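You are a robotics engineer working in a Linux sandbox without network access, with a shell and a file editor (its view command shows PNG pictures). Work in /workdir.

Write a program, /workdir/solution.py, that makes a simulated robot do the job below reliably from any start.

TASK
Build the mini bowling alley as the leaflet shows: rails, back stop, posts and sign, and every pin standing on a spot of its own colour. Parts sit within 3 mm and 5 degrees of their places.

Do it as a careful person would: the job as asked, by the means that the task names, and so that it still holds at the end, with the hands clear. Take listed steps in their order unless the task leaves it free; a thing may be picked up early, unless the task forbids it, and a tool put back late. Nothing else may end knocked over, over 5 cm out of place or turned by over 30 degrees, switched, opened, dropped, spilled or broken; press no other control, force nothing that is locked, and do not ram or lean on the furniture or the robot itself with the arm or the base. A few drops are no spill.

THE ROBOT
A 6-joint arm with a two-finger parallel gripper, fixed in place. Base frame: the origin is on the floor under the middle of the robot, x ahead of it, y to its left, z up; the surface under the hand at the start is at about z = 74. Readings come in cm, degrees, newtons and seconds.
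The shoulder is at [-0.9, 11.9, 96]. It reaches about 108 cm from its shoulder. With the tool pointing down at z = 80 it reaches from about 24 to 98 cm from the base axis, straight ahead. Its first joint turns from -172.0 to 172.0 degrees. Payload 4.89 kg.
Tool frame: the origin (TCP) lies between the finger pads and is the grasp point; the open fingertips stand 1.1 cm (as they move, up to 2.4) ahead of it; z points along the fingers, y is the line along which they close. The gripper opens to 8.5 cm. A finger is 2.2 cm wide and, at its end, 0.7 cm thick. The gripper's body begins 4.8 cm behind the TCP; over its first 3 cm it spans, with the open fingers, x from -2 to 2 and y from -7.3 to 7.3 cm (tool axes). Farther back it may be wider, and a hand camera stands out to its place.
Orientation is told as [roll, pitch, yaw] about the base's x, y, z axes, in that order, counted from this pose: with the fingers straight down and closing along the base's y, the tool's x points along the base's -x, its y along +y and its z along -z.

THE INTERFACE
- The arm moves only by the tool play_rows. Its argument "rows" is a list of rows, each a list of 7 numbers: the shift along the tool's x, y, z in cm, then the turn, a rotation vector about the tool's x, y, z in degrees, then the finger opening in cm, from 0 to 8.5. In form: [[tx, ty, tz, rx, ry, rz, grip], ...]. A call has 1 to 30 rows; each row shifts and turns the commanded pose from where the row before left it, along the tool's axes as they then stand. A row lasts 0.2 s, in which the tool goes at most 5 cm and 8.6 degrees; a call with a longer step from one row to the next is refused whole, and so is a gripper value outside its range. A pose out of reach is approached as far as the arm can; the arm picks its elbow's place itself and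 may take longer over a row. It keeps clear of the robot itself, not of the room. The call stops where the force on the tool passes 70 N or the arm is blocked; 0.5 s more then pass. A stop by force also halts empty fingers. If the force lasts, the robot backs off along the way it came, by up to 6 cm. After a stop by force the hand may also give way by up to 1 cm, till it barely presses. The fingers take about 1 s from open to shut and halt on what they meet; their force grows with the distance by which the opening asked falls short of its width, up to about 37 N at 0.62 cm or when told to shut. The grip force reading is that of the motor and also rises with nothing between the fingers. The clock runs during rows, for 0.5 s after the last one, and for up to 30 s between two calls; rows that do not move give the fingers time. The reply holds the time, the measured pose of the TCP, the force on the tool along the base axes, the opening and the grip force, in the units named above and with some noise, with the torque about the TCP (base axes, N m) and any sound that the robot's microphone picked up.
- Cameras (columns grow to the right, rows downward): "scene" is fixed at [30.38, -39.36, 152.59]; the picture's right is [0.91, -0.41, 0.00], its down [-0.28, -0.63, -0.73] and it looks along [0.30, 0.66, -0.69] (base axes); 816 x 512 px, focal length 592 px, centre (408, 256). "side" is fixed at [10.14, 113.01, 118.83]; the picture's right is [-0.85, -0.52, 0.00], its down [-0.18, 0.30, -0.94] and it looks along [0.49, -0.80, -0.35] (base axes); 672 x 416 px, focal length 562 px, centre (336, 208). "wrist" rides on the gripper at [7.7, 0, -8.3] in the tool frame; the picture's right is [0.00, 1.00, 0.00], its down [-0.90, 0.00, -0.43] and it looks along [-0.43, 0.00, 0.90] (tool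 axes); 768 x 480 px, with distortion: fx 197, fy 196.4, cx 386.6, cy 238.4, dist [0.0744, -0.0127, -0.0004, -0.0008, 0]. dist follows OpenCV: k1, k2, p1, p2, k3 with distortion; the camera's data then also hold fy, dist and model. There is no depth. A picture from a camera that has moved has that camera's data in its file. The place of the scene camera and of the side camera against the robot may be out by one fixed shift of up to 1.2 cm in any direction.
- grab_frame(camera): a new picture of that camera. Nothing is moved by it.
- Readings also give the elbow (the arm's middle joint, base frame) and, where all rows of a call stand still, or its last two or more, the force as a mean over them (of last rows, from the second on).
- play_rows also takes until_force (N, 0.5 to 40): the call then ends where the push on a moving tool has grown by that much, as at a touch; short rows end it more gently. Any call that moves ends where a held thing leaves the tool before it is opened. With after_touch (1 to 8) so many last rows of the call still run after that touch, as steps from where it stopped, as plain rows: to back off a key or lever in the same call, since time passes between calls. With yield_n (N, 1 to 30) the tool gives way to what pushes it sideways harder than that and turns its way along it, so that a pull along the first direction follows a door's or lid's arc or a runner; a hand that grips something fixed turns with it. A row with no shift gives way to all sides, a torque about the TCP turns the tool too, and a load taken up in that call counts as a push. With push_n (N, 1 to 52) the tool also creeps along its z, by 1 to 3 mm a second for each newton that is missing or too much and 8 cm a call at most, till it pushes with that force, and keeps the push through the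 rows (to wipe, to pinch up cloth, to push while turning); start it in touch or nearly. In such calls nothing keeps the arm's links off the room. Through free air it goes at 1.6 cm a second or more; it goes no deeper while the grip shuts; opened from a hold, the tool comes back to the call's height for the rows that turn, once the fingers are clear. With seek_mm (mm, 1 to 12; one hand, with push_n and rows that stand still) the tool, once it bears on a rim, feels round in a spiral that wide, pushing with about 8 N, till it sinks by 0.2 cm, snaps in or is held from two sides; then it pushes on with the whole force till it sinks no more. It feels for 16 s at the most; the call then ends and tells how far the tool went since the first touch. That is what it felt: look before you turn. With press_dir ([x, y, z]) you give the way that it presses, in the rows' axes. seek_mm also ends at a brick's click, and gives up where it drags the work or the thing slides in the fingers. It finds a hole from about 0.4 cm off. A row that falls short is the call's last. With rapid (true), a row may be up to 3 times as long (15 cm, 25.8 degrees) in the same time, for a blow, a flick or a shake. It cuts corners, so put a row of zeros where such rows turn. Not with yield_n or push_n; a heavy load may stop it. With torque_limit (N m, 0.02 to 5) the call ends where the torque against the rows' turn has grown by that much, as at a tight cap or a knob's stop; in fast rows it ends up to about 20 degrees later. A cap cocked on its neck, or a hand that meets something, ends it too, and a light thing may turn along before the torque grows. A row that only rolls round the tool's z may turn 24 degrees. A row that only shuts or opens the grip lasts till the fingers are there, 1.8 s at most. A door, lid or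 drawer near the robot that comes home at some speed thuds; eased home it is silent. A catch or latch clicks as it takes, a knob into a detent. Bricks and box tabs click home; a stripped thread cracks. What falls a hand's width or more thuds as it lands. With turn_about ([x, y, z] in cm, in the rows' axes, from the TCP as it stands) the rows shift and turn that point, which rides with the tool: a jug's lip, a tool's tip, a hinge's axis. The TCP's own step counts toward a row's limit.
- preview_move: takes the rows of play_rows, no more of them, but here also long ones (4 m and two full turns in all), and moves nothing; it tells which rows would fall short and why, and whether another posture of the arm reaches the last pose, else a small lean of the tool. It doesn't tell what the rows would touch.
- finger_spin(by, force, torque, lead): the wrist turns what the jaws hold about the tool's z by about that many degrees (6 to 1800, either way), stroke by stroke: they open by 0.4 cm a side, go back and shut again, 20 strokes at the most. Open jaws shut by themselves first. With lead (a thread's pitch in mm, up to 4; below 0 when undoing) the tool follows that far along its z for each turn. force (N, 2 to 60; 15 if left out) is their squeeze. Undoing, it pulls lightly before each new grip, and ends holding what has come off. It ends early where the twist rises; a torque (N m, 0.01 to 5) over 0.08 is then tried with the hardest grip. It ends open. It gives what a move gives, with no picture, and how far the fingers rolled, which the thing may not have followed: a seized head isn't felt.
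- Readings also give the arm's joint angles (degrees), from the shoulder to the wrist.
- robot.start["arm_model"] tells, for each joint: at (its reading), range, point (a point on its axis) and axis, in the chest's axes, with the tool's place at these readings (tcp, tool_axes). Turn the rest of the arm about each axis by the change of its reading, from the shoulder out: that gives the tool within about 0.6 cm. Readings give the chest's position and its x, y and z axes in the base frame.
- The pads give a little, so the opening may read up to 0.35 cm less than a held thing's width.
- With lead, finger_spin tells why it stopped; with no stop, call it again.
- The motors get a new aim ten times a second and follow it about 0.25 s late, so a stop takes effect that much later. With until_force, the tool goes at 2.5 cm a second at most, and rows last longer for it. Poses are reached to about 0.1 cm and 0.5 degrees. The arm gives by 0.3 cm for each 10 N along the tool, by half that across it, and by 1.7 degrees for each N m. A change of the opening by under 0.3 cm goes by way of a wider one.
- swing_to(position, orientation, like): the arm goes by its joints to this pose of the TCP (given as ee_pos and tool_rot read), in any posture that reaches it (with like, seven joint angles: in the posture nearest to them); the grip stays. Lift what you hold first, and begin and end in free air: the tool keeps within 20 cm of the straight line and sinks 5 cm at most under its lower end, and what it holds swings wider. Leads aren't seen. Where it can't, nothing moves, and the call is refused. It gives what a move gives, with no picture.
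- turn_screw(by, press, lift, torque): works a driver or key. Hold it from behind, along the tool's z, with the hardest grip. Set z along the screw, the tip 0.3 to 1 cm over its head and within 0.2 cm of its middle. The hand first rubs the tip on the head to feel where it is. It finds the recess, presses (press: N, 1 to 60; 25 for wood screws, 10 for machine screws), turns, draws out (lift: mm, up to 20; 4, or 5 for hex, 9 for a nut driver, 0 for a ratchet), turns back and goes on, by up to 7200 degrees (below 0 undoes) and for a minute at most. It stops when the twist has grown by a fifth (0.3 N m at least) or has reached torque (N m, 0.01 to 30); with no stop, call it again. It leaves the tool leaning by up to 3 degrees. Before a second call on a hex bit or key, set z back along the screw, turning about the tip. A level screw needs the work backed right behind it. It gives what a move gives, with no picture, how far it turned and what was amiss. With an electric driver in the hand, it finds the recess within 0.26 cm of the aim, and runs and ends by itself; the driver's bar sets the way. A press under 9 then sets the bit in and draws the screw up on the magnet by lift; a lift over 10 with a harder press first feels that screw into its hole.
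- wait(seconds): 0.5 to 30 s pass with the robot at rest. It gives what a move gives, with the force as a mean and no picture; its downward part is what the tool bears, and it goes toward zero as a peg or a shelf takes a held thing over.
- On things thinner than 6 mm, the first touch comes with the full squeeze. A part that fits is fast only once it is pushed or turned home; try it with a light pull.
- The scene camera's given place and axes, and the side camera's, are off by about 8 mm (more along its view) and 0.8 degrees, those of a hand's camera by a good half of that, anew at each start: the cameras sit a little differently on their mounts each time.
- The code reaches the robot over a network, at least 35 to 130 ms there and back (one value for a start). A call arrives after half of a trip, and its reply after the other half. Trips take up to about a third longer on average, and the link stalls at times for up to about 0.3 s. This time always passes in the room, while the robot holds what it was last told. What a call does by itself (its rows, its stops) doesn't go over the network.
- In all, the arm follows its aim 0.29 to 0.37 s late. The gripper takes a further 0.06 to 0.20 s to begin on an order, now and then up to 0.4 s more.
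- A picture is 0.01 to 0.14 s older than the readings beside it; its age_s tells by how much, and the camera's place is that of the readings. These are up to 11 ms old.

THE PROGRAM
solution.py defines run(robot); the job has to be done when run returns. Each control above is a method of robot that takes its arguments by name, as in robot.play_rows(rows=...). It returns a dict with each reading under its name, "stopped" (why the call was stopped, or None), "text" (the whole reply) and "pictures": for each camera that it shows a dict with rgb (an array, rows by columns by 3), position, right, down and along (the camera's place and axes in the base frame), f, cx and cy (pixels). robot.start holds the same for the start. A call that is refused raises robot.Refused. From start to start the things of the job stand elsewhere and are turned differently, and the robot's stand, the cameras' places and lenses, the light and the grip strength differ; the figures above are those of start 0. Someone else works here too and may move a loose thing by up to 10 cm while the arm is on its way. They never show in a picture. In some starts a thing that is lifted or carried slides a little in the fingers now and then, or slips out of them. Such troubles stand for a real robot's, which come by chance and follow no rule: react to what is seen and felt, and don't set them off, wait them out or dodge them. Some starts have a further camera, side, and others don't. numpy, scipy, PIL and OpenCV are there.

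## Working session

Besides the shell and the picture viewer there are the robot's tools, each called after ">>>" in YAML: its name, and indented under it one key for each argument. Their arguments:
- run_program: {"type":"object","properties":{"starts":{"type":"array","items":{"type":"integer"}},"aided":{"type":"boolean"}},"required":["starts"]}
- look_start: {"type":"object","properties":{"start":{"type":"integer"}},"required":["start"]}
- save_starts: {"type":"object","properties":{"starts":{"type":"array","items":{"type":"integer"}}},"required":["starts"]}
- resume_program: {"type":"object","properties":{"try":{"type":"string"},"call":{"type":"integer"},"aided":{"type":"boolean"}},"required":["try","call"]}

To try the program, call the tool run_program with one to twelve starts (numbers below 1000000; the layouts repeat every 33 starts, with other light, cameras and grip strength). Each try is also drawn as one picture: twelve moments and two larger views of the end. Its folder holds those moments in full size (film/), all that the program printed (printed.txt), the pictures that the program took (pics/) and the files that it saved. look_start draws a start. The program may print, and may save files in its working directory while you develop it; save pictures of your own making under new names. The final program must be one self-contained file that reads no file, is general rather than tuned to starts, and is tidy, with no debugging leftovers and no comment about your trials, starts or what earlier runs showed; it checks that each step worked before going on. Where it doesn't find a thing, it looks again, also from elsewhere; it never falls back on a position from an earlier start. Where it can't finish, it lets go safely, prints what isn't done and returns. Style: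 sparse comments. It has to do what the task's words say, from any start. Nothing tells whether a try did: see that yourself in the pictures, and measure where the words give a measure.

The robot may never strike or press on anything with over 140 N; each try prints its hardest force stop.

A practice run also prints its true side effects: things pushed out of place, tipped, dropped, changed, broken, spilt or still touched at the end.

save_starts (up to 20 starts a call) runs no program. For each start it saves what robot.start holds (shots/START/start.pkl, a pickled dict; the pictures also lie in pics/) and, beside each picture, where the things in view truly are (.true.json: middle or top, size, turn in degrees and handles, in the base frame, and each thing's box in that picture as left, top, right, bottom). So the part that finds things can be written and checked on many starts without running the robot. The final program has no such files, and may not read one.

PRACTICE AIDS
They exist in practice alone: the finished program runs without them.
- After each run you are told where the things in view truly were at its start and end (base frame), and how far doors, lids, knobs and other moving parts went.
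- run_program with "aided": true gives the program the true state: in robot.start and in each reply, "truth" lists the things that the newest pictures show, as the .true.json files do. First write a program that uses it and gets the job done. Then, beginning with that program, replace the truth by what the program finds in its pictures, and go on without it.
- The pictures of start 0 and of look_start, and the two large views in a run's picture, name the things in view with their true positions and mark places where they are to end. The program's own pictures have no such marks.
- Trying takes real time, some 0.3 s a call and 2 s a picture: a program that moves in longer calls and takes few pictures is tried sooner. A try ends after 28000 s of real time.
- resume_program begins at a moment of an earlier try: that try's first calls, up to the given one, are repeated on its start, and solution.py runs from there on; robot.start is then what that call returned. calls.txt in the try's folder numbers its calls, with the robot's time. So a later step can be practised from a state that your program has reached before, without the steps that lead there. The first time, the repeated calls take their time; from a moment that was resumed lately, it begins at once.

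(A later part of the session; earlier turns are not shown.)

```bash
cd /workdir; cat p/50_find.py p/60_room.py
```

```text
# ---------------------------------------------------------------- finding things

STAND_HEIGHT = 5.5
TABLE_PATCH, LANE_PATCH = (84, 132), (64, 96)
FACE_PROOF = 0.62


class Thing:
    def __init__(self, kind, pose):
        self.kind, self.pose, self.place = kind, pose, None
        self.moves, self.rechecked = 0, False

    @property
    def balls(self):
        balls = self.kind.balls()
        return np.c_[self.pose.at(balls[:, :3]), balls[:, 3]]

    @property
    def middle(self):
        return self.balls[:, :3].mean(0)

    @property
    def upright(self):
        return self.pose.z[2] > 0.9

    @property
    def floor(self):
        return self.pose.p[2] if self.upright else self.pose.at([2 * Z, self.kind.holds[0] * Z])[:, 2].min() - self.kind.radius

    def touches(self, other):
        if norm(self.pose.p - other.pose.p) > 30:
            return False
        balls = self.balls
        return min((solid.distance(balls[:, :3]) - balls[:, 3]).min() for solid in other.kind.solids(other.pose)) < 0.3

    def overlaps(self, other):
        return min(solid.distance(self.balls[:, :3]).min() for solid in other.kind.solids(other.pose)) < 0.2


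def fit_at_rest(views, thing, leeway=0.05):
    """A rod refitted as it stands or lies on its floor, and what share of its outline the views confirm."""
    views = nearest_views(views, thing.middle)
    if not views:
        return thing.pose, 0.0
    if thing.upright:
        pose, support = thing.kind.fit_top(views, thing.pose)
        if not support:
            pose, support = thing.kind.fit(views, thing.pose, (2, 2, leeway, 5 * leeway, 5 * leeway))
            return max((pose, support), thing.kind.fit_top(views, pose), key=lambda fit: fit[1])
        return pose, support
    return thing.kind.fit(views, Pose(thing.pose.p, axes(thing.pose.z, Z)), (leeway, 2, 2, 20, 10 * leeway))


def has_gone(views, thing, least=0.45):
    views = nearest_views(views, thing.middle)
    if thing.upright and thing.kind.fit_top(views, thing.pose)[1]:
        return False
    covers = [thing.kind.cover(view, thing.pose) for view in views]
    covers = [cover for cover in covers if cover is not None]
    return bool(covers) and np.percentile(covers, 70) < least


def off_the_spots(view, lane, colour):
    weight = view.clear * open_to(view.chroma, colour)
    for spot in lane.at(SPOTS[np.array(SPOT_COLOURS) == colour]):
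        rim = spot + (SPOT_RADIUS + 0.1) * heading(np.arange(0, 360, 20))
        if view.pose.local(rim)[:, 2].min() > 2:
            cv2.fillConvexPoly(weight, np.round(view.pixel(rim)).astype(np.int32), 0)
    return weight


def search_rods(views, lane, frame, size, kind, count, others):
    """Up to `count` rods of a kind, standing or lying in a patch of the table, apart from these other things."""
    floors = [TABLE, MAT, lane.p[2]]
    volume = Volume(views, lambda view: paint(view.chroma, kind.colour), frame, size,
                    lambda view: off_the_spots(view, lane, kind.colour))
    guesses = kind.search(volume, False, floors, 0.4) + kind.search(volume, True, floors, 0.45)
    rivals = []
    for _, guess in sorted(guesses, key=lambda guess: -guess[0]):
        rough = Thing(kind, guess)
        if sum(support > 0.6 for support, _ in rivals) >= 4 * count \
                or any(rough.overlaps(thing) for support, thing in rivals if support > 0.6):
            continue
        poses = [guess] if rough.upright else [guess, guess @ Pose(kind.length * Z, turn(180 * X))]
        for pose, floor in itertools.product(poses, floors):
            thing = Thing(kind, pose.moved((floor - rough.floor) * Z))
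            if len(nearest_views(views, thing.middle)) > 1 and abs(floor - rough.floor) < 1.5:
                thing.pose, support = fit_at_rest(views, thing)
                rivals.append((support, thing))
    found = []
    for support, thing in sorted(rivals, key=lambda rival: -rival[0]):
        if len(found) < count and support > 0.36 and not has_gone(views, thing) \
                and not any(thing.overlaps(other) for other in found + others):
            loose, better = fit_at_rest(views, thing, leeway=0.5)
            found.append(Thing(kind, loose if better > support + 0.08 else thing.pose))
    return found


def update_pins(views, lane, frame, size, things):
    """The things, with their pins refitted, dropped where they have gone, and added to from a patch of the table."""
    sure, doubtful = [], []
    for thing in things:
        if thing.kind in PINS.values() and len(nearest_views(views, thing.middle)) > 1:
            pose, support = fit_at_rest(views, thing)
            if support < 0.4:
                doubtful += [] if has_gone(views, thing) else [thing]
                continue
            thing.pose = pose
        sure.append(thing)
    for colour, kind in PINS.items():
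        lacking = SPOT_COLOURS.count(colour) - sum(thing.kind is kind for thing in sure)
        if lacking:
            found = search_rods(views, lane, frame, size, kind, lacking, sure)
            found += [thing for thing in doubtful if thing.kind is kind and not any(map(thing.overlaps, found))]
            sure += found[:lacking]
    return sure


def find_posts(views, wood, lane, count, others, fixtures):
    """Up to `count` posts, standing or else lying, apart from these other things."""
    found = []
    for lying, floors, least, proof in ((False, [MAT, lane.p[2]], 0.55, 0.3), (True, [TABLE, MAT, MAT + 0.8], 0.35, 0.6)):
        guesses = POST.search(wood, lying, floors, least, most=50) if len(found) < count else []
        fits = [fit_at_rest(views, Thing(POST, pose), 0.6 if lying else 0.05) for _, pose in guesses]
        for pose, support in sorted(fits, key=lambda fit: -fit[1]):
            post = Thing(POST, pose)
            if len(found) < count and support > proof and not any(map(post.overlaps, found + others)) \
                    and all(solid.distance(post.middle) > 0 for solid in fixtures):
                found.append(post)
    return found


def find_racks(wood, known):
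    """The low wooden racks on the mat, as solids, apart from these known ones."""
    cells = grid(*map(np.arange, wood.shape), [0])[:, :, 0] * wood.CELL
    found = wood.level(MAT + 1.6) > 0.38
    points = wood.frame.at(cells[found] + (MAT + 0.9) * Z)
    found[found] = np.min([solid.distance(points) for solid in known], 0) > 0.7
    boxes = [(cells[box][0, 0], cells[box][-1, -1]) for box in find_objects(label(found)[0])]
    return [Solid(wood.frame, low + MAT * Z, high + (MAT + 2.4) * Z, 0.2) for low, high in boxes if 0.5 < norm(high - low) < 14]


def distinct(guesses, count, others):
    """The first `count` of these panels that are not just another reading of an earlier one or of these other things."""
    found = []
    for thing in guesses:
        gaps = [solid.distance(thing.balls[:, :3]) for other in found + others for solid in other.kind.solids(other.pose)]
        if len(found) < count and (not gaps or np.mean(np.min(gaps, 0) < 1.5) < 0.4):
            found.append(thing)
    return found


def find_standing(speckle, kind, count, others):
    return distinct([Thing(kind, pose) for _, pose in itertools.islice(kind.search(speckle, 0.45), 8)], count, others)


def find_fallen(views, speckle, lane, kind, count, others):
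    """Up to `count` panels of a kind in any pose, told by their outline. The likelier headings are tried first."""
    fits = []
    for yaw in 90 * (kind is RAIL) + np.array([0, 25, -25, 50, -50, 77, -77]):
        angles = yaw + np.add.outer([0, 180] if kind is RAIL else [0], np.arange(-13, 13.1, 24 / kind.half)).ravel()
        lines = Volume(views, lambda view: view.lines(lane.R @ heading(yaw)), lane, LANE_PATCH)
        searches = [kind.search(speckle, 0.2, roll, angles, top=3.7) for roll in range(-60, 61, 15)]
        searches += [kind.search_flat(lines, roll, angles, floors) for roll in (-90, -76, 76, 90)
                     for floors in ([TABLE + 0.2, MAT + 0.2], [76.0, 76.4, 76.8], np.arange(77.2, 82.1, 0.4))]
        fits += [kind.fit_face(views, pose) for search in searches for _, pose in itertools.islice(search, 4)]
        good = [Thing(kind, pose) for pose, support in sorted(fits, key=lambda fit: -fit[1]) if support > FACE_PROOF]
        found = distinct(good, count, others)
        found += find_standing(speckle, kind, count - len(found), others + found)
        if len(found) == count:
            break
    return found


def find_sign(views, frame, size):
    volume = Volume(views, lambda view: paint(view.chroma, 'teal'), frame, size)
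    face = grid(np.linspace(-5.5, 5.5, 6), [0], [0.5, 1.2, 4.0, 4.7]).reshape(-1, 3)
    weights, around = np.r_[np.full(24, 1 / 24), np.full(24, -0.3 / 24)], SIGN.MIDDLE + (face - SIGN.MIDDLE) * [1.3, 1, 2.4]
    fits = []
    for roll in (90, 60, 35):
        model = Pose(0.8 * Z, turn(roll * X))
        guesses = volume.search(model.at(np.r_[face, around]), weights, np.arange(0, 360, 4), np.arange(TABLE, 81, 0.8), 0.3)
        fits += [SIGN.fit_face(views, pose @ model) for _, pose in itertools.islice(guesses, 1)]
    pose, support = max(fits, key=lambda fit: fit[1], default=(None, 0))
    if support > FACE_PROOF and askew(pose):
        return [Thing(SIGN, pose)]
    for _, pose in volume.search(np.r_[face, face[::2] + 2 * Y, face[1::2] - 2 * Y], weights, np.arange(0, 180, 4),
                                 [TABLE, MAT, frame.p[2]], 0.1):
        return [Thing(SIGN, pose)]
    return []


def surface_points(views):
    """Points in space from the features that neighbouring views share."""
    sift, features, points = cv2.SIFT_create(500), [], []
    for view in views:
        grey = cv2.cvtColor(view.rgb, cv2.COLOR_RGB2GRAY).astype(np.uint8)
        keys, looks = sift.detectAndCompute(grey, (view.clear * 255).astype(np.uint8))
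        if len(keys) > 5:
            features.append((view.pose.p, view.ray([key.pt for key in keys]), looks))
    for (a, rays_a, looks_a), (b, rays_b, looks_b) in itertools.combinations(features, 2):
        for best, second in cv2.BFMatcher().knnMatch(looks_a, looks_b, k=2) if norm(a - b) < 24 else []:
            rays = np.array([rays_a[best.queryIdx], rays_b[best.trainIdx]])
            if best.distance < 0.8 * second.distance and angle_between(*rays) > 8:
                point, miss = meet(np.array([a, b]), rays)
                if miss[0] < 0.08 and (point - a) @ rays[0] > 5:
                    points.append(point)
    return np.reshape(points, (-1, 3))


def find_leaflet(views):
    """The leaflet's frame (x along its foot, y into it, z up its face) and its half width, or None."""
    points = surface_points(views)
    points = points[(points[:, 2] > TABLE + 8) & (points[:, 2] < TABLE + 30)]
    if len(points) < 30:
        return None
    trios = points[np.random.default_rng(0).integers(len(points), size=(400, 3))]
    normals = unit(np.cross(trios[:, 1] - trios[:, 0], trios[:, 2] - trios[:, 0]))
    near = np.abs(((points - trios[:, :1]) * normals[:, None]).sum(-1)) < 0.4
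    face = points[near[np.argmax(near.sum(1) * (np.abs(normals[:, 2]) < 0.8) * (norm(normals) > 0.5))]]
    if len(face) < 30:
        return None
    normal = np.linalg.svd(face - face.mean(0), full_matrices=False)[2][2]
    normal *= np.sign(normal @ (face.mean(0) - views[0].pose.p))
    along = unit(np.cross(normal, Z))
    frame = Pose(face.mean(0), axes(np.cross(along, normal), along))
    low, high = np.percentile(frame.local(face)[:, 0], [1, 99])
    return frame @ Pose([(low + high) / 2, 0, (TABLE - frame.p[2]) / frame.z[2]]), (high - low) / 2 + 1.3


def find_stand_end(views, level, start):
    """Where the wooden stand ends beyond one end of the leaflet; a wide guess where it does not show."""
    along = start + np.sign(start) * np.arange(0, 12, 0.1)
    points = level.at(grid(along, [5, 7, 9], [STAND_HEIGHT])[:, :, 0])
    for view in nearest_views(views, points[50, 1]):
        if level.local(view.pose.p)[0] / start > 1 and view.sees(points).all():
            wood = np.median(np.maximum(strength(view.sample(view.chroma, points), 'wood'), 0), 1)
            inner, outer = wood[5:20].mean(), np.median(wood[-25:])
            if inner > outer + 0.12:
                return along[np.argmax(np.cumsum(wood - (inner + outer) / 2))]
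    return along[85]


# ---------------------------------------------------------------- getting about

class Room:
    """Knows what stands on the table, and takes the hand about without touching it."""

    def __init__(self, robot):
        self.arm = Arm(robot)
        self.kin = self.arm.kin
        self.lane, self.things, self.fixtures, self.racks, self.misses = None, [], [], [], []
        self.held = self.grip = self.gauge = self.origin = self.first_sight = None

    def fence_off(self, views, leaflet, half):
        """Keeps the hand off the leaflet, its stand, and the wall and the sill behind them."""
        level = Pose(leaflet.p, axes(Z, leaflet.x))
        low, high = (find_stand_end(views, level, side * half) for side in (-1, 1))
        self.fixtures = [Solid(leaflet, (-half, 0, 6), (half, 25, 40)), Solid(level, (low, 3, 0), (high, 30, STAND_HEIGHT)),
                         Solid(level, (-200, 24, 0), (200, 99, 99)), Solid(level, (-200, 21, 28), (200, 99, 99))]

    @property
    def furniture(self):
        return self.fixtures + [Solid(self.lane, *box) for box in LANE_BOXES if self.lane]

    def floor_under(self, point):
        x, y, _ = self.lane.local(point)
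        return MAT if MAT_SPAN[0] < x < MAT_SPAN[1] and abs(y) < MAT_SPAN[2] else TABLE

    def clearance(self, p, R, opening, floor, target=None):
        """The least gap, at each of these poses of the tool, between the hand with its load and all else.

        The fingers may touch the target, and they alone may come down to a floor below the mat.
        """
        balls = hand_balls(opening)
        if self.held:
            load = self.held.kind.balls()
            balls = np.r_[balls, np.c_[self.grip.local(load[:, :3]), load[:, 3]]]
        points = np.concatenate([p[..., None, :] + balls[:, :3] @ np.swapaxes(R, -1, -2), self.kin.solve(p, R)[3]], -2)
        gaps = points[..., 2] - max(floor, MAT)
        gaps[..., :FINGER_BALLS] = points[..., :FINGER_BALLS, 2] - floor
        solids = [(solid, 0) for solid in self.furniture + self.racks]
        for thing in self.things:
            if thing is not self.held:
                solids += [(solid, FINGER_BALLS * (thing is target)) for solid in thing.kind.solids(thing.pose)]
        for solid, first in solids:
            if solid.distance(p).min() < 32:
                gaps[..., first:] = np.minimum(gaps[..., first:], solid.distance(points[..., first:, :]))
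        return (gaps - np.r_[balls[:, 3], 6, 6, 6]).min(-1)

    def rate(self, tools, backs, opening, floor=MAT, target=None):
        """How much room the hand has on its straight way in to each pose, from `back` beside it; -inf out of reach."""
        p, R = np.array([tool.p for tool in tools]), np.array([tool.R for tool in tools])
        p = p[:, None] + np.reshape(backs, (-1, 1, 3)) * np.array([0, 0.12, 0.3, 0.6, 1])[:, None]
        R = np.broadcast_to(R[:, None], p.shape + (3,))
        rooms = np.full(len(p), -np.inf)
        within = self.kin.spare(p, R).min(1) > 0.3
        if within.any():
            rooms[within] = self.clearance(p[within], R[within], opening, floor, target).min(1)
        return rooms

    def ways(self, start, goal):
        yield [goal]
        for pull, rise in itertools.product((0, 8, 18), (0, 5, 11, 20)):
            height = max(start.p[2], goal.p[2]) + rise
            yield [end.moved((height - end.p[2]) * Z - pull * self.outward(end.p)) for end in (start, goal)] + [goal]

    def outward(self, point):
        return unit((point - self.kin.base) * [1, 1, 0])

    def travel(self, goal):
        start, options = self.arm.aim, []
        opening = self.arm.opening if self.held else max(self.arm.opening, self.arm.grip)
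        for way in self.ways(start, goal):
            legs = [self.kin.between(a, b, int(norm(b.p - a.p) / 1.5 + self.kin.between(a, b, 1)[2] / 5) + 1)
                    for a, b in zip([start] + way, way)]
            p, R = np.concatenate([[start.p]] + [leg[0] for leg in legs]), np.concatenate([[start.R]] + [leg[1] for leg in legs])
            if self.kin.spare(p, R)[1:].min() < -0.5:
                continue
            gaps = self.clearance(p, R, opening, TABLE + 5)
            wanted = np.minimum(gaps[0] + 0.08 * norm(p - start.p), gaps[-1] + 0.08 * norm(p - goal.p))
            options.append(((gaps - np.minimum(wanted, 1.8)).min(), way))
            if options[-1][0] > -0.15:
                break
        shortfall, way = max(options, key=lambda option: option[0], default=(-np.inf, None))
        if shortfall < -1.2:
            raise Trouble('no free way for the hand')
        self.go(*way, step=3.0 if self.held else 4.5)

    def go(self, *goals, step=2.0):
        if not self.arm.move(*goals, step=step):
            raise Trouble(f'a move was stopped: {self.arm.stopped}')

    def station(self, eye, points, facings=np.arange(0, 360, 30), leans=(0, 20, 40), pulls=np.arange(0, 33, 3)):
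        """A pose of the tool that puts the camera at or near `eye` with these points in the open, or None."""
        mount, out = self.arm.mount, self.outward(eye)
        turns = [turn(lean * np.cross(out, Z)) @ axes(-Z, -heading(facing)) for lean in leans for facing in facings]
        wide, tall = (1.0, 0.4) if np.ndim(points) == 1 else (1.55, 0.55)
        for pull in pulls:
            tools = [Pose(eye - pull * out - R @ mount.p, R) for R in turns]
            sights = np.array([(tool @ mount).local(np.atleast_2d(points)) for tool in tools])
            across, down = sights[..., :2].T / np.maximum(sights[..., 2].T, 1e-3)
            fine = ((np.abs(across) < wide) & (np.abs(down + 0.4) < tall)).all(0)
            fine &= self.rate(tools, 0 * Z, self.arm.grip, TABLE + 5) > 1.5
            if fine.any():
                return min(itertools.compress(tools, fine),
                           key=lambda tool: self.kin.between(self.arm.aim, tool, 1)[2] + 4 * angle_between(tool.z, -Z))

    def pictures(self, sights, **options):
        """Views from as many of these (eye, point) pairs as can be reached."""
        views = []
        for eye, point in sights:
            tool = self.station(eye, point, **options)
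            if tool:
                self.travel(tool)
                views.append(self.arm.picture())
        return views

    def look_round(self, point, count=4, height=24):
        first = bearing(self.arm.aim.p - point)
        return self.pictures([(point + 10 * heading(first + 360 * i / count) + height * Z, point) for i in range(count)])

    def follow_lane(self, views):
        """Takes up any shift of the board, which lies loose, with all that is built on it."""
        lane, hub = track_lane(views, self.lane), self.lane.at(SPOTS.mean(0))
        for view in sorted(views, key=lambda view: norm(view.pose.p - hub))[:2]:
            if not lane:
                score, guess = search_lane(view, hub, 22, 0.3)
                lane = score > 0.3 and track_lane(views, guess)
        if lane and (norm(lane.at(SPOTS) - self.lane.at(SPOTS)).max() > 0.08 or angle_between(lane.x, self.lane.x) > 0.3):
            for thing in self.things:
                if thing.place:
                    thing.pose = lane @ self.lane.inverse() @ thing.pose
            self.lane = lane
        return bool(lane)
```

```bash
cd /workdir; sed -n 1,330p p/70_job.py
```

```text
# ---------------------------------------------------------------- the job

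class Place:
    def __init__(self, name, kind, at, yaw=0):
        self.name, self.kind, self.pose = name, kind, Pose(at, turn(yaw * Z))


Pick = namedtuple('Pick', 'room tool back opening grip hold')
SIDES = ((-1, 'left'), (1, 'right'))
RAIL_PLACES = [Place(f'{name} rail', RAIL, (side * GROOVE_X, GROOVE_MIDDLE, -GROOVE_DEPTH), 90) for side, name in SIDES]
BACK_PLACE = Place('back stop', BACK_STOP, (0, SLOT_Y, 0))
POST_PLACES = [Place(f'{name} post', POST, (side * HOLE_X, HOLE_Y, 0)) for side, name in SIDES]
SIGN_PLACE = Place('sign', SIGN, (0, HOLE_Y, POST.length - SLEEVE_DEPTH))
PIN_PLACES = [Place(f'{colour} pin on spot {i + 1}', PINS[colour], SPOTS[i]) for i, colour in enumerate(SPOT_COLOURS)]
STAGES = [RAIL_PLACES, [BACK_PLACE], POST_PLACES, [SIGN_PLACE], PIN_PLACES[:7], PIN_PLACES[7:]]
PARKING = np.array([(0, 11, 0), (-4.5, 16, 0), (4.5, 16, 0), (-4.5, 7, 0), (4.5, 7, 0)])
# Where a panel that fell flat is laid so that a finger gets under its top edge: on the rear block, or on the rails' slopes.
PROPS = {RAIL: [Pose((-8.4 * side, -3.3, 1.75), axes(side * X, Y - 0.087 * Z)) for side in (-1, 1)],
         BACK_STOP: [Pose((0.9, 3.25, 2.5), axes(0.31 * Z - Y, side * X)) for side in (-1, 1)]}


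class Job(Room):
    def build(self):
        self.find_lane()
        for stage in STAGES:
            self.work_on(stage)
        for _ in range(3):
            self.inspect()
            if not any(map(self.empty, STAGES)):
                break
            for stage in STAGES:
                self.work_on(stage)

    def empty(self, places):
        return [place for place in places if not any(thing.place is place for thing in self.things)]

    def loose(self, kind):
        return [thing for thing in self.things if thing.kind is kind and not thing.place]

    def work_on(self, stage):
        kind = stage[0].kind
        if self.empty({BACK_STOP: RAIL_PLACES, SIGN: POST_PLACES}.get(kind, [])):
            return
        step = self.set_post if kind is POST else self.set_pin if isinstance(kind, Rod) else self.set_panel
        setbacks = 0
        if stage is STAGES[4] and self.empty(stage):
            self.look_at_lane()
        for _ in range(12 + 5 * len(stage)):
            if not self.empty(stage) or setbacks > 6 + len(stage):
                break
            try:
                step(self.empty(stage))
            except Trouble as trouble:
                print(f'{kind.name if len(stage) < 3 else "pin"}: {trouble}')
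                setbacks += 1
                self.let_go()
                self.look_again(kind, setbacks)

    # ---- looking

    def find_lane(self):
        """Finds the lane, fits the camera's place on the hand to it, and surveys the table."""
        middle = np.r_[self.kin.base[:2] + [25, 0], TABLE + LANE_RISE]
        views = [View(picture) for picture in self.arm.robot.start['pictures'].values()]
        score, lane = max((search_lane(view, middle, 90, 0.6) for view in views), key=lambda found: found[0])
        for direction in (0, 35, 70, -35, -70):
            if score > 0.42:
                break
            point = np.r_[self.kin.base[:2], middle[2]] + 58 * heading(direction)
            for view in self.pictures([(point + 38 * Z, point)]):
                score, lane = search_lane(view, point, 60, 0.5)
        if score <= 0.42:
            raise Trouble('the lane is not in sight')
        views, lanes = [], []
        for facing, back, height, lean in ((0, 0, 24, 0), (-85, 7, 21, 22), (-85, -5, 21, -18), (0, 7, 21, 22),
                                           (85, -5, 21, -18), (85, 7, 21, 22)):
            hub = lane.at(SPOTS.mean(0))
            ahead = heading(bearing(self.outward(hub)) + facing)
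            R = turn(lean * np.cross(ahead, Z)) @ axes(-Z, -ahead)
            tool = Pose(hub + height * Z - back * ahead - R @ self.arm.mount.p, R)
            if self.kin.spare(tool.p, R) > 0:
                self.travel(tool)
                view = self.arm.picture()
                score, found = search_lane(view, hub, 16, 0.25)
                if score > 0.42:
                    lane = found
                    views.append(view)
                    lanes.append(lane)
        self.calibrate(views, lanes)
        self.go(self.arm.aim.moved((TABLE + 22 - self.arm.aim.p[2]) * Z))
        survey = self.sweep(0)
        self.calibrate(views + survey, [self.lane] * len(views + survey))
        leaflet = find_leaflet(survey)
        if leaflet:
            self.fence_off(survey, *leaflet)
        self.take_stock(survey)
        if len(self.things) < sum(map(len, STAGES)):
            self.take_stock(self.sweep(1), upset=True)

    def calibrate(self, views, lanes):
        fitted = views and calibrate(views, lanes, self.arm.mount)
        if not fitted:
            raise Trouble('the spots could not be measured')
        self.arm.mount, self.lane = fitted

    def sweep(self, variant):
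        """Pictures of all the table round the lane; each variant takes them from other places."""
        columns = np.array([-8, 4, 16]) - 7 * (variant % 3)
        rows = np.arange(-48, 53, 14) + 7 * (variant % 2)
        rows = rows if self.lane.local(self.arm.aim.p)[1] < 0 else rows[::-1]
        points = self.lane.at([(x, y, 0) for i, y in enumerate(rows) for x in columns[::1 if i % 2 else -1]])
        facings = bearing(self.lane.y) + np.array([0, 180])
        return self.pictures([(point + 28 * Z, point) for point in points], facings=facings, leans=(0,)) \
            if variant == 0 else self.pictures([(point + 30 * Z, point) for point in points])

    def take_stock(self, views, upset=False):
        """Finds anew all that is not yet in its place. What does not show is kept where it was last seen."""
        known = [thing for thing in self.things if not thing.place and thing.kind not in PINS.values()]
        self.things = update_pins(views, self.lane, self.lane, TABLE_PATCH,
                                  [thing for thing in self.things if thing.place or thing.kind in PINS.values()])
        speckle = self.empty(RAIL_PLACES + [BACK_PLACE]) and Volume(views, View.speckle, self.lane, TABLE_PATCH)
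        for places in filter(None, map(self.empty, STAGES[:2])):
            kind = places[0].kind
            wanted = kind, len(places), self.things + [thing for thing in known if thing.kind is not kind]
            self.things += find_fallen(views, speckle, self.lane, *wanted) if upset else find_standing(speckle, *wanted)
        del speckle
        if self.empty([SIGN_PLACE]):
            self.things += find_sign(views, self.lane, TABLE_PATCH)
        wood = Volume(views, lambda view: paint(view.chroma, 'wood'), self.lane, TABLE_PATCH)
        self.things += find_posts(views, wood, self.lane, len(self.empty(POST_PLACES)), self.things, self.furniture)
        for places in filter(None, map(self.empty, STAGES[:4])):
            kind = places[0].kind
            kept = [thing for thing in known if thing.kind is kind and not (kind is POST and has_gone(views, thing))]
            self.things += distinct(kept, len(places) - len(self.loose(kind)), self.things)
        if not self.empty(RAIL_PLACES):
            self.racks = find_racks(wood, self.furniture + [solid for thing in self.things for solid in thing.kind.solids(thing.pose)])

    def look_again(self, kind, setbacks):
        if kind in PINS.values():
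            self.look_at_pins(np.r_[self.arm.aim.p[:2], TABLE + 4])
            if self.racks and sum(thing.kind in PINS.values() for thing in self.things) == len(SPOTS):
                return
        views = self.sweep(setbacks)
        self.follow_lane(views)
        self.take_stock(views, upset=True)

    def look_at_lane(self):
        hub = self.lane.at(SPOTS.mean(0))
        for eye in ((0, 6, 24), (0, 14, 26), (-6, 8, 30)):
            if self.follow_lane(self.pictures([(hub + self.lane.R @ eye, hub)])):
                return

    def look_at_pins(self, point):
        views = self.look_round(point)
        if views:
            self.follow_lane(views)
            self.things = update_pins(views, self.lane, Pose(point), (50, 50), self.things)
            self.judge_pins()

    def judge_pins(self):
        for pin in self.things:
            if pin.kind in PINS.values():
                foot = self.lane.local(pin.pose.p)
                homes = [place for place in PIN_PLACES if place.kind is pin.kind and norm((foot - place.pose.p)[:2]) < 0.2]
                pin.place = homes[0] if homes and angle_between(pin.pose.z, Z) < 4 else None

    def look_at_panel(self, panel):
        """Measures a panel from places straight over its top edge. Returns whether it showed there."""
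        kind, views, taken = panel.kind, [], 0
        if askew(panel.pose):
            views = self.look_round(panel.middle, 4, 21)
            self.follow_lane(views)
            panel.pose, support = kind.fit_face(views, panel.pose) if views else (panel.pose, 0)
            if askew(panel.pose) or support < FACE_PROOF:
                return support > FACE_PROOF
            panel.pose, views = kind.levelled(panel.pose), []
        for i, height in enumerate(np.repeat(np.arange(11 + kind.half / 2.4, 32, 3), 2)):
            below = panel.pose.at(kind.top(kind.holds[0] / 3) + (4.5 if i % 2 else -4.5) * X)
            facings = bearing(panel.pose.y) + np.add.outer([0, 180], [0, 15, -15]).ravel()
            ends = panel.pose.at(kind.top(kind.ends + [-1, 1]))
            for view in self.pictures([(below + height * Z, ends)], facings=facings, leans=(0, 15), pulls=(0,)):
                self.follow_lane([view])
                taken, pose = taken + 1, kind.line_up(view, panel.pose, (1.0, 0.5))
                if pose:
                    panel.pose = pose
                    views += [view] if abs(pose.local(view.pose.p)[1]) < 0.9 else []
            pose = len(views) > 1 and kind.locate(views, panel.pose)
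            if pose:
                panel.pose = pose
                return True
            if taken - len(views) > 2:
                break
        return False

    def look_at_post(self, post):
        views = self.look_round(post.middle, 3)
        post.pose, support = fit_at_rest(views, post, 0.05 if post.upright else 0.6)
        post.rechecked = True
        if support < 0.25 or has_gone(views, post):
            self.things.remove(post)
            raise Trouble('it does not show where it was')
        if not post.upright:
            ends = []
            for post.pose in (post.pose, post.pose @ Pose(POST.length * Z, turn(180 * X))):
                ends.append((max(pick.room for pick in self.rod_picks(post) if pick.grip.z[2] < -0.4), post.pose))
            post.pose = max(ends, key=lambda end: end[0])[1]

    def look_at_load(self):
        """Measures how the held thing sits in the fingers, and returns its pose."""
        view = self.arm.picture()
        self.follow_lane([view])
        pose = self.held.kind.locate_held(view, self.load, self.grip.at(PAD), self.first_sight)
        if pose:
            self.grip = pose.inverse() @ self.arm.pose
        return self.load

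    @property
    def load(self):
        return self.arm.pose @ self.grip.inverse()

    def inspect(self):
        """Takes as not done whatever has left its place. The back stop tells of the rails, and the sign of the posts."""
        for panel in [thing for thing in self.things if thing.place in (BACK_PLACE, SIGN_PLACE)]:
            pose = panel.pose
            if not self.look_at_panel(panel):
                panel.pose = pose
            elif not self.seated(panel, panel.place):
                panel.place = None
        self.look_at_pins(self.lane.at(SPOTS.mean(0) + 3 * Y + 4 * Z))

    # ---- taking and letting go

    def take(self, thing, tool, back, gauge, lift, grazing=False, rise=0 * Z):
        """Goes in from `back` beside this pose of the tool, grips the thing where it is `gauge` thick, and lifts it."""
        opening, self.gauge = self.arm.grip, gauge
        self.travel(tool.moved(back))
        reached = self.arm.move(tool, step=0.5, force=6)
        if grazing and norm(self.arm.pose.p - tool.p) < 0.5:
            if reached:
                self.arm.move(tool @ Pose(0.3 * Z), step=0.2, force=4)
            reached = self.arm.move(self.arm.aim @ Pose(0.12 * Z))
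        if reached:
            met = thing.pose.inverse() @ self.arm.pose
            self.arm.hand(0)
            if norm(rise) > 0.1:
                self.arm.move(self.arm.aim.moved(rise), step=0.8)
        if not reached or not self.gripping:
            self.misses.append(tool)
            self.arm.hand(opening)
            self.go(self.arm.aim.moved(back))
            raise Trouble('it was not between the fingers' if reached else 'the hand met something on its way in')
        meant = thing.pose.inverse() @ tool
        self.held, self.origin, thing.place = thing, self.arm.aim, None
        self.grip = Pose(met.p - meant.y * meant.local(met.p)[1], meant.R @ turn(rotvec_of(meant.R.T @ met.R) * Y))
        self.first_sight = self.arm.picture(), self.load
        if lift:
            self.go(self.arm.aim.moved(lift * Z), step=1.2)

    @property
    def gripping(self):
        return abs(self.arm.opening - self.gauge) < 0.36

    def lower(self, goal, force, gentle=1.0):
        """Lowers the load till it bears, slowly over the last stretch. Returns how far above the goal it stopped."""
        if self.arm.aim.p[2] < goal.p[2] + gentle or self.arm.move(goal.moved(gentle * Z), step=0.5, force=force):
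            self.arm.move(goal.moved(-0.5 * Z), step=0.2, force=force)
        if not self.gripping:
            raise Trouble('it slipped out')
        return self.arm.pose.p[2] - goal.p[2]

    def release(self, back, margin=1.7):
        thing, self.held = self.held, None
        thing.pose = self.load
        self.arm.hand(min(self.gauge + margin, 8.5))
        self.go(self.arm.aim.moved(back), step=1.5)

    def let_go(self):
        """Puts back what the hand still holds, and draws the hand clear."""
        self.arm.play(np.zeros((2, 6)))
        if self.held and self.gripping:
            try:
                self.go(self.arm.aim.moved(4 * Z))
                self.travel(self.origin.moved(6 * Z))
                self.lower(self.origin, 6)
            except Trouble:
                self.arm.move(self.arm.aim.moved(-20 * Z), force=5)
            self.release(-4 * self.arm.aim.z)
        elif self.held:
            self.things.remove(self.held)
            self.held = None
        self.arm.move(self.arm.aim.moved(max(TABLE + 14 - self.arm.aim.p[2], 0) * Z), force=10)

    def best_setting(self, poses, grip, rise, opening):
        """Of these poses for a thing, the one that leaves the hand most room, as (room, pose)."""
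        held, self.held = self.held, None
        others, self.things = self.things, [thing for thing in self.things if thing is not held]
        tools = [pose @ grip for pose in poses]
        rooms = np.minimum(self.rate(tools, rise * Z, opening), self.rate(tools, [-5 * tool.z for tool in tools], opening))
        self.held, self.things = held, others
        turning = [self.kin.between(self.arm.aim, tool, 1)[2] for tool in tools]
        best = np.argmax(np.minimum(rooms, 1.2) - np.array(turning) / 1000)
        return rooms[best], poses[best]

    # ---- rails, back stop and sign

    def vacant(self, panel, poses):
        """Those of these poses in the lane's frame at which no other loose thing is in the panel's way."""
        loose = [thing for thing in self.things if not thing.place and thing is not panel]
        return [pose for pose in poses if not any(map(Thing(panel.kind, self.lane @ pose).touches, loose))]

    def rate_grip(self, panel, pose, grip):
        entry = pose @ grip.entry
        floor = self.floor_under(entry.at(PAD * 2.4 + grip.opening / 2 * np.sign(-entry.y[2]) * Y))
        room = self.rate([entry], -4.5 * entry.z, grip.opening, floor, panel)[0] + 0.4 * grip.across
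        missed = sum(norm(miss.p - entry.p) < 1.2 for miss in self.misses)
        return min(room, 0.8) + grip.liking - 0.2 * missed if room > -0.5 else -np.inf

    def plan_panel(self, panel, place):
        """The best way to move a panel to its place or onto a prop, as (merit, grip, its next pose in the lane's frame)."""
        kind, options, props = panel.kind, [(-np.inf, None, None)], []
        grips = kind.grips(panel.pose)
        homes = [place.pose @ Pose(R=turn(yaw * Z)) for yaw in ((0,) if kind is RAIL else (0, 180))]
        homes = [(0, home) for home in self.vacant(panel, homes)]
        for prop in self.vacant(panel, PROPS.get(kind, [])):
            if grips[0].across and prop.y[2] * panel.pose.y[2] > 0:
                pose = self.lane @ prop
                props.append((max(self.rate_grip(panel, pose, grip) for grip in kind.grips(pose) if not grip.across), prop))
        for grip in grips:
```

```bash
cd /workdir; sed -n 330,640p p/70_job.py
```

```text
        for grip in grips:
            taking = self.rate_grip(panel, panel.pose, grip)
            for later, target in [] if taking == -np.inf else props if grip.across and kind in PROPS else homes:
                goal = self.lane @ target @ grip.tool
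                room = self.rate([goal, goal], [6 * Z, -5 * goal.z], min(grip.gauge + 1.5, 8.5), TABLE, panel).min() + 0.6 * grip.across
                turning = self.kin.between(panel.pose @ grip.entry, goal, 1)[2]
                if room > -0.5:
                    options.append((taking + min(room - 0.8, 0) + min(later, 0) - turning / 2000, grip, target))
        return max(options, key=lambda option: option[0])

    def set_panel(self, places):
        """One move toward filling these places: checks a panel that was just set, sets it true, or fetches one."""
        kind = places[0].kind
        pairs = [(panel, place) for place in places for panel in self.loose(kind)]
        near = [pair for pair in pairs if norm(self.offset(*pair).mean(0)) < 2.5 and not askew(pair[0].pose)]
        if not pairs:
            raise Trouble('not found')
        panel, place = near[0] if near else max(pairs[:len(self.loose(kind))],
                                                key=lambda pair: self.plan_panel(*pair)[0] + 2 * askew(pair[0].pose))
        if not self.look_at_panel(panel):
            self.things.remove(panel)
            raise Trouble('it does not show where it was')
        fallen, off = askew(panel.pose), self.offset(panel, place)
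        if not fallen and self.seated(panel, place):
            panel.place = place
            return
        engaged = not fallen and np.abs(off[:, :2]).max() < 1.0 and off[:, 2].max() < kind.travel - 0.35
        _, grip, target = self.plan_panel(panel, place)
        if not grip:
            raise Trouble('no room for the hand')
        if engaged:
            goal = self.lane @ target
            panel.pose = goal @ Pose(goal.local(panel.pose.p) * [1, 0, 1])
        entry, rise, interim = panel.pose @ grip.entry, panel.pose.R @ grip.rise, grip.across and kind in PROPS
        panel.pose, self.arm.grip = entry @ grip.tool.inverse(), grip.opening
        self.take(panel, entry, -4 * entry.z, grip.gauge, lift=0 if engaged else 6, grazing=interim, rise=rise)
        if interim:
            return self.lay_down(target)
        if fallen and not grip.across:
            self.square_up()
        if not engaged:
            self.travel((self.lane @ target @ self.grip).moved((kind.travel + 3) * Z))
        self.seat(target, engaged)
        self.release(-5 * self.arm.aim.z)

    def lay_down(self, target):
        panel, goal = self.held, self.lane @ target @ self.grip
        self.travel(goal.moved(4 * Z))
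        self.lower(goal.moved(0.4 * Z), 4)
        self.release(-5 * goal.z, margin=0.8)
        panel.pose = self.lane @ target

    def square_up(self):
        """Presses the held panel's lower edge on the lane, which sets it level in the fingers and tells how deep it sits."""
        poses = [self.lane @ Pose((x, 1.5, 0.4), turn(yaw * Z)) for x in (0, -4.5, 4.5) for yaw in (90, -90)]
        pose = self.best_setting(self.free(self.held, poses) or poses, self.grip, 4, self.gauge + 1.7)[1]
        goal = (pose @ self.grip).moved(-0.4 * Z)
        self.travel(goal.moved(4 * Z))
        self.grip = self.grip.moved((self.lower(goal.moved(-1.5 * Z), 9, gentle=3.5) - 1.5) * Z)
        self.go(self.arm.aim.moved(3 * Z))
        self.first_sight = self.arm.picture(), self.load

    def seated(self, panel, place):
        off = self.offset(panel, place)
        return (np.abs(off.mean(0)) < panel.kind.slack).all() and (np.abs(off[:, 1:]) < (0.55, 0.45)).all()

    def offset(self, panel, place):
        """How far the ends of a panel's top edge lie from where they belong, in the place's axes."""
        ends = panel.kind.top(panel.kind.ends)
        found = (self.lane @ place.pose).local(panel.pose.at(ends))
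        return (found if panel.kind is RAIL else found[np.argsort(found[:, 0])]) - ends

    def seat(self, target, engaged):
        """Lets the held panel down into its place, and leaves it standing true there."""
        kind = self.held.kind
        load, shift = self.load if engaged else self.look_at_load(), 0.0
        for attempt in range(7):
            height = (self.lane @ target).local(load.p)[2] if engaged else kind.travel + 0.7
            goal = self.lane @ target @ Pose(shift * X) @ self.grip
            self.go(goal.moved(height * Z))
            self.lower(goal, kind.push * (1 + 0.7 * engaged), gentle=kind.travel + 0.4)
            load = self.look_at_load()
            if (self.lane @ target).local(load.at(self.grip.p * X))[2] > 0.33 and kind is not BACK_STOP:
                self.arm.feel_for_gap(10, 4)
                load = self.look_at_load()
            foot = (self.lane @ target).local(load.at([-kind.half * X, kind.half * X]))
            along, _, height = foot.mean(0)
            if height < 0.25 and (foot[:, 2].max() < 0.45 or attempt > 1):
                self.go(self.lane @ target @ Pose([np.clip(along, -0.1, 0.1) * (kind is RAIL), 0, height]) @ self.grip)
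                return
            engaged = kind is BACK_STOP and height < 2.0
            if not engaged:
                self.go(self.arm.aim.moved((kind.travel + 0.7 - foot[:, 2].min()) * Z))
                riding = foot[0, 2] - foot[1, 2]
                shift = shift + 0.15 * np.sign(riding) if abs(riding) > 0.4 and kind is RAIL else 0.1 * (attempt + 1) * (-1) ** attempt
        raise Trouble('it does not go in')

    # ---- posts and pins

    def rod_picks(self, rod):
        """The best way to take a rod for each place on it and each tilt of the hand from its axis."""
        kind, picks = rod.kind, []
        if rod.upright:
            frames = [rod.pose @ Pose(R=turn(yaw * Z)) for yaw in range(0, 360, 15)]
            holds, tilts = kind.holds[:1], (0, 15, 30, 45)
        else:
            frames = [Pose(rod.pose.p, axes(rod.pose.z, up * Z)) for up in (1, -1)]
            holds, tilts = kind.holds, (45, 55, 65, 90, 115, 130, 138)
        for hold, tilt in itertools.product(holds, dict.fromkeys(side * tilt for tilt in tilts for side in (1, -1))):
            options = [(frame, frame @ kind.grip(hold, tilt)) for frame in frames]
            options = [(frame, tool) for frame, tool in options if tool.z[2] < -0.5]
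            lowest = [tool.at([[-1.1, 0, 2.4], [1.1, 0, 2.4]])[:, 2].min() for _, tool in options]
            tools = [tool.moved(max(rod.floor + kind.radius / 5 - low, 0) * Z) for (_, tool), low in zip(options, lowest)]
            backs = [tool.z * max(TABLE + 12 - tool.p[2], 5) / tool.z[2] for tool in tools]
            turning = np.array([self.kin.between(self.arm.aim, tool, 1)[2] for tool in tools])
            found = []
            for margin in (1.8, 0.6):
                opening = kind.width(hold) + margin
                rooms = self.rate(tools, backs, opening, rod.floor - 1, rod) - 0.3 * (1.8 - margin)
                i = np.argmax(np.minimum(rooms, 1.2) - turning / 1000)
                found.append(Pick(rooms[i], tools[i], backs[i], opening, options[i][0].inverse() @ tools[i], hold))
                if rooms[i] > 0.7:
                    break
            picks.append(max(found, key=lambda pick: pick.room))
            if tilt == 0 and picks[-1].room > 0.9:
                break
        return picks

    def plan_rod(self, rod, picks, poses, least):
        """The best way to bring a rod to one of these poses with that much room, as (merit, rod, pick, pose), or None."""
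        poses, plans = self.free(rod, poses), []
        for pick in picks:
            by_head = pick.hold > rod.kind.length / 2
            fitting = [pose for pose in poses if (pose @ pick.grip).z[2] < -0.4 and (by_head or pose.z[2] < 0.5)]
            if pick.room >= least and fitting:
                self.held = rod
                room, pose = self.best_setting(fitting, pick.grip, 4, rod.kind.width(pick.hold) + 1.7)
                self.held = None
                if room >= max(least, 0.2):
                    merit = min(pick.room, 1.2) + min(room, 1.2) - angle_between(pick.grip.z, -Z) / 60 + by_head
                    plans.append((merit, rod, pick, pose))
        return max(plans, key=lambda plan: plan[0], default=None)

    def free(self, rod, poses):
        others = [thing for thing in self.things if thing is not rod]
        return [pose for pose in poses if not any(Thing(rod.kind, pose).touches(other) for other in others)]

    def standing(self, at):
        return [self.lane @ Pose(at, turn(yaw * Z)) for yaw in range(0, 360, 15)]

    def lying(self, kind):
        """Poses on the lane from which a lying rod can be stood up."""
        poses = []
        for at, yaw in itertools.product(PARKING[:3], (90, 135, 45)):
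            foot = at - kind.length / 2 * heading(yaw) + kind.radius * Z
            both = [self.lane @ Pose(foot, axes(heading(yaw), up * Z)) for up in (1, -1)]
            if any(pick.room > 0.4 and pick.hold == kind.holds[0] and pick.grip.z[2] < -0.4
                   for pick in self.rod_picks(Thing(kind, both[0]))):
                poses += both
        return poses

    def choose_move(self, places):
        """Plans a rod's move to its place, else to where it can be taken better, else that of one in its way."""
        wanted = [rod for kind in dict.fromkeys(place.kind for place in places) for rod in self.loose(kind)]
        if not wanted:
            raise Trouble('not found')
        picks = {}

        def best(rods, poses, least):
            picks.update({rod: self.rod_picks(rod) for rod in rods if rod not in picks})
            plans = [self.plan_rod(rod, picks[rod], poses(rod), least) for rod in rods]
            return max(filter(None, plans), key=lambda plan: plan[0], default=None)

        def park(rods, least):
            rods = [rod for rod in rods if rod.moves < 3]
            for at in PARKING:
                plan = best(rods, lambda rod: self.standing(at), least)
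                if plan:
                    return plan
            return best([rod for rod in rods if not rod.upright], lambda rod: self.lying(rod.kind), least)

        blockers = [thing for thing in self.things if isinstance(thing.kind, Rod) and thing not in wanted
                    and (thing.kind is not POST or not thing.place) and any(norm(thing.middle - rod.middle) < 11 for rod in wanted)]
        for least in (0.4, 0.0, -0.5):
            for kind in dict.fromkeys(place.kind for place in places):
                for place in places:
                    plan = place.kind is kind and best(self.loose(kind), lambda rod: self.standing(place.pose.p), least)
                    if plan:
                        return plan[1:], place
                plan = park(self.loose(kind), least)
                if plan:
                    return plan[1:], None
            plan = park([thing for thing in blockers if not thing.place or least < 0.4], least)
            if plan:
                return plan[1:], None
        raise Trouble('no room for the hand')

    def take_rod(self, rod, pick, lift):
        """Checks from close by that the rod and its neighbours are as expected, and takes it."""
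        tool, back, self.arm.grip = pick.tool, pick.back, pick.opening
        self.travel(tool.moved(back))
        view = self.arm.picture()
        pose, support = fit_at_rest([view], rod)
        near = [thing for thing in self.things if thing.kind in PINS.values() and norm(thing.middle - rod.middle) < 16]
        doubt = support < rod.kind.proof or norm(pose.p - rod.pose.p) > 0.9
        if doubt and has_gone([view], rod) or not rod.rechecked and (doubt or any(has_gone([view], thing, 0.25) for thing in near)):
            rod.rechecked = True
            raise Trouble('things are not as last seen')
        pose = rod.pose if doubt else pose
        tool = tool.moved(pose.at(pick.hold * Z) - rod.pose.at(pick.hold * Z))
        rod.pose = Pose(pose.p, axes(pose.z, np.cross(pose.z, tool.y)))
        rod.moves += 1
        tool = Pose(rod.pose.at(rod.pose.local(tool.p) * [1, 0, 1]), turn(swing(tool.y, -rod.pose.y)) @ tool.R)
        self.take(rod, tool, back, rod.kind.width(pick.hold), lift)

    def put_rod(self, pose):
        """Stands or lays the held rod on the lane."""
        rod, grip = self.held, self.grip
        if not rod.upright:
            self.travel((pose @ grip).moved(10 * Z))
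            self.look_at_load()
            if angle_between(grip.z, self.grip.z) > 5:
                pose = self.other_setting(pose)
        target = self.lane.inverse() @ pose
        goal = pose @ self.grip
        self.travel(goal.moved(3 * Z))
        for attempt in range(5):
            short = self.lower(goal, 4, gentle=2.3)
            if not self.arm.stopped:
                self.lower(goal.moved(-1.5 * Z), 4)
            if short > 2:
                raise Trouble('something is in its way')
            if norm((self.load.p - pose.p)[:2]) < 0.11 or attempt == 4:
                break
            self.go(goal.moved((short + 0.8) * Z))
        self.release(-5 * self.arm.aim.z)
        rod.pose, rod.rechecked = self.lane @ target, False

    def other_setting(self, pose):
        """A pose at the same place, or else a free one, that suits the way the rod now sits in the fingers."""
        for at in [self.lane.local(pose.p) * [1, 1, 0], *PARKING]:
            poses = self.free(self.held, self.standing(at))
            room, pose = self.best_setting(poses, self.grip, 4, self.gauge + 1.7) if poses else (0, None)
            if room > 0.2:
                return pose
        raise Trouble('it has turned in the fingers')

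    def set_pin(self, places):
        (pin, pick, pose), place = self.choose_move(places)
        self.take_rod(pin, pick, lift=5)
        self.put_rod(pose)
        view = self.arm.picture()
        pose, support = fit_at_rest([view], pin, leeway=0.01)
        if support > pin.kind.proof:
            pin.pose = pose
            self.judge_pins()
        if pin.place is not place or support <= pin.kind.proof:
            self.look_at_pins(pin.middle)

    def set_post(self, places):
        for post in self.loose(POST):
            if not post.rechecked:
                self.look_at_post(post)
        (post, pick, pose), place = self.choose_move(places)
        self.take_rod(post, pick, lift=6)
        if not place:
            return self.put_rod(pose)
        # From the lane's side, the camera sees the post's foot against the mat.
        facing = max((self.lane @ Pose(place.pose.p, turn(yaw * Z)) for yaw in (90, -90)),
                     key=lambda pose: (pose @ self.grip).x @ self.lane.y)
        if self.best_setting([facing], self.grip, HOLE_DEPTH + 5, self.gauge + 1.7)[0] > 0.5:
            pose = facing
        target = self.lane.inverse() @ pose
        for shifts in HOLE_SEARCH:
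            self.travel((self.lane @ target @ self.grip).moved((HOLE_DEPTH + 5) * Z))
            self.look_at_load()
            for shift in shifts:
                goal = self.lane @ target @ Pose((*shift, 0)) @ self.grip
                if self.arm.aim.p[2] < goal.p[2] + HOLE_DEPTH + 3:
                    self.go(goal.moved((HOLE_DEPTH + 0.6) * Z))
                short = self.lower(goal.moved((HOLE_DEPTH - 0.8) * Z), 4, gentle=1.4) - 0.8
                if short < -0.6:
                    self.lower(goal, 10)
                    post.place = place
                    self.release(7 * Z)
                    post.pose = self.lane @ place.pose
                    return
                self.go(self.arm.aim.moved((0.6 - min(short, 0)) * Z))
                if short > 0.35:
                    self.grip = self.grip.moved(short * Z)
                    break
        raise Trouble('it does not go into its hole')


HOLE_SEARCH = [[(0, 0), (0, 0), (0, 0)], [(0, 0), (0.15, 0), (-0.15, 0)],
               [(0, 0), (0.15, 0.1), (-0.15, -0.1), (0.3, 0), (-0.3, 0), (-0.15, 0.1), (0.15, -0.1)],
               [(x, y) for x in (0, 0.2, -0.2, 0.4, -0.4, 0.6, -0.6) for y in (0, 0.17, -0.17)]]


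def run(robot):
    job = Job(robot)
    try:
        job.build()
    except (Trouble, robot.Refused) as trouble:
        print(f'Stopped: {trouble}')
    job.let_go()
    undone = [place.name for stage in STAGES for place in job.empty(stage)]
    print('Not done: ' + ', '.join(undone) if undone else 'The bowling alley is built.')
```

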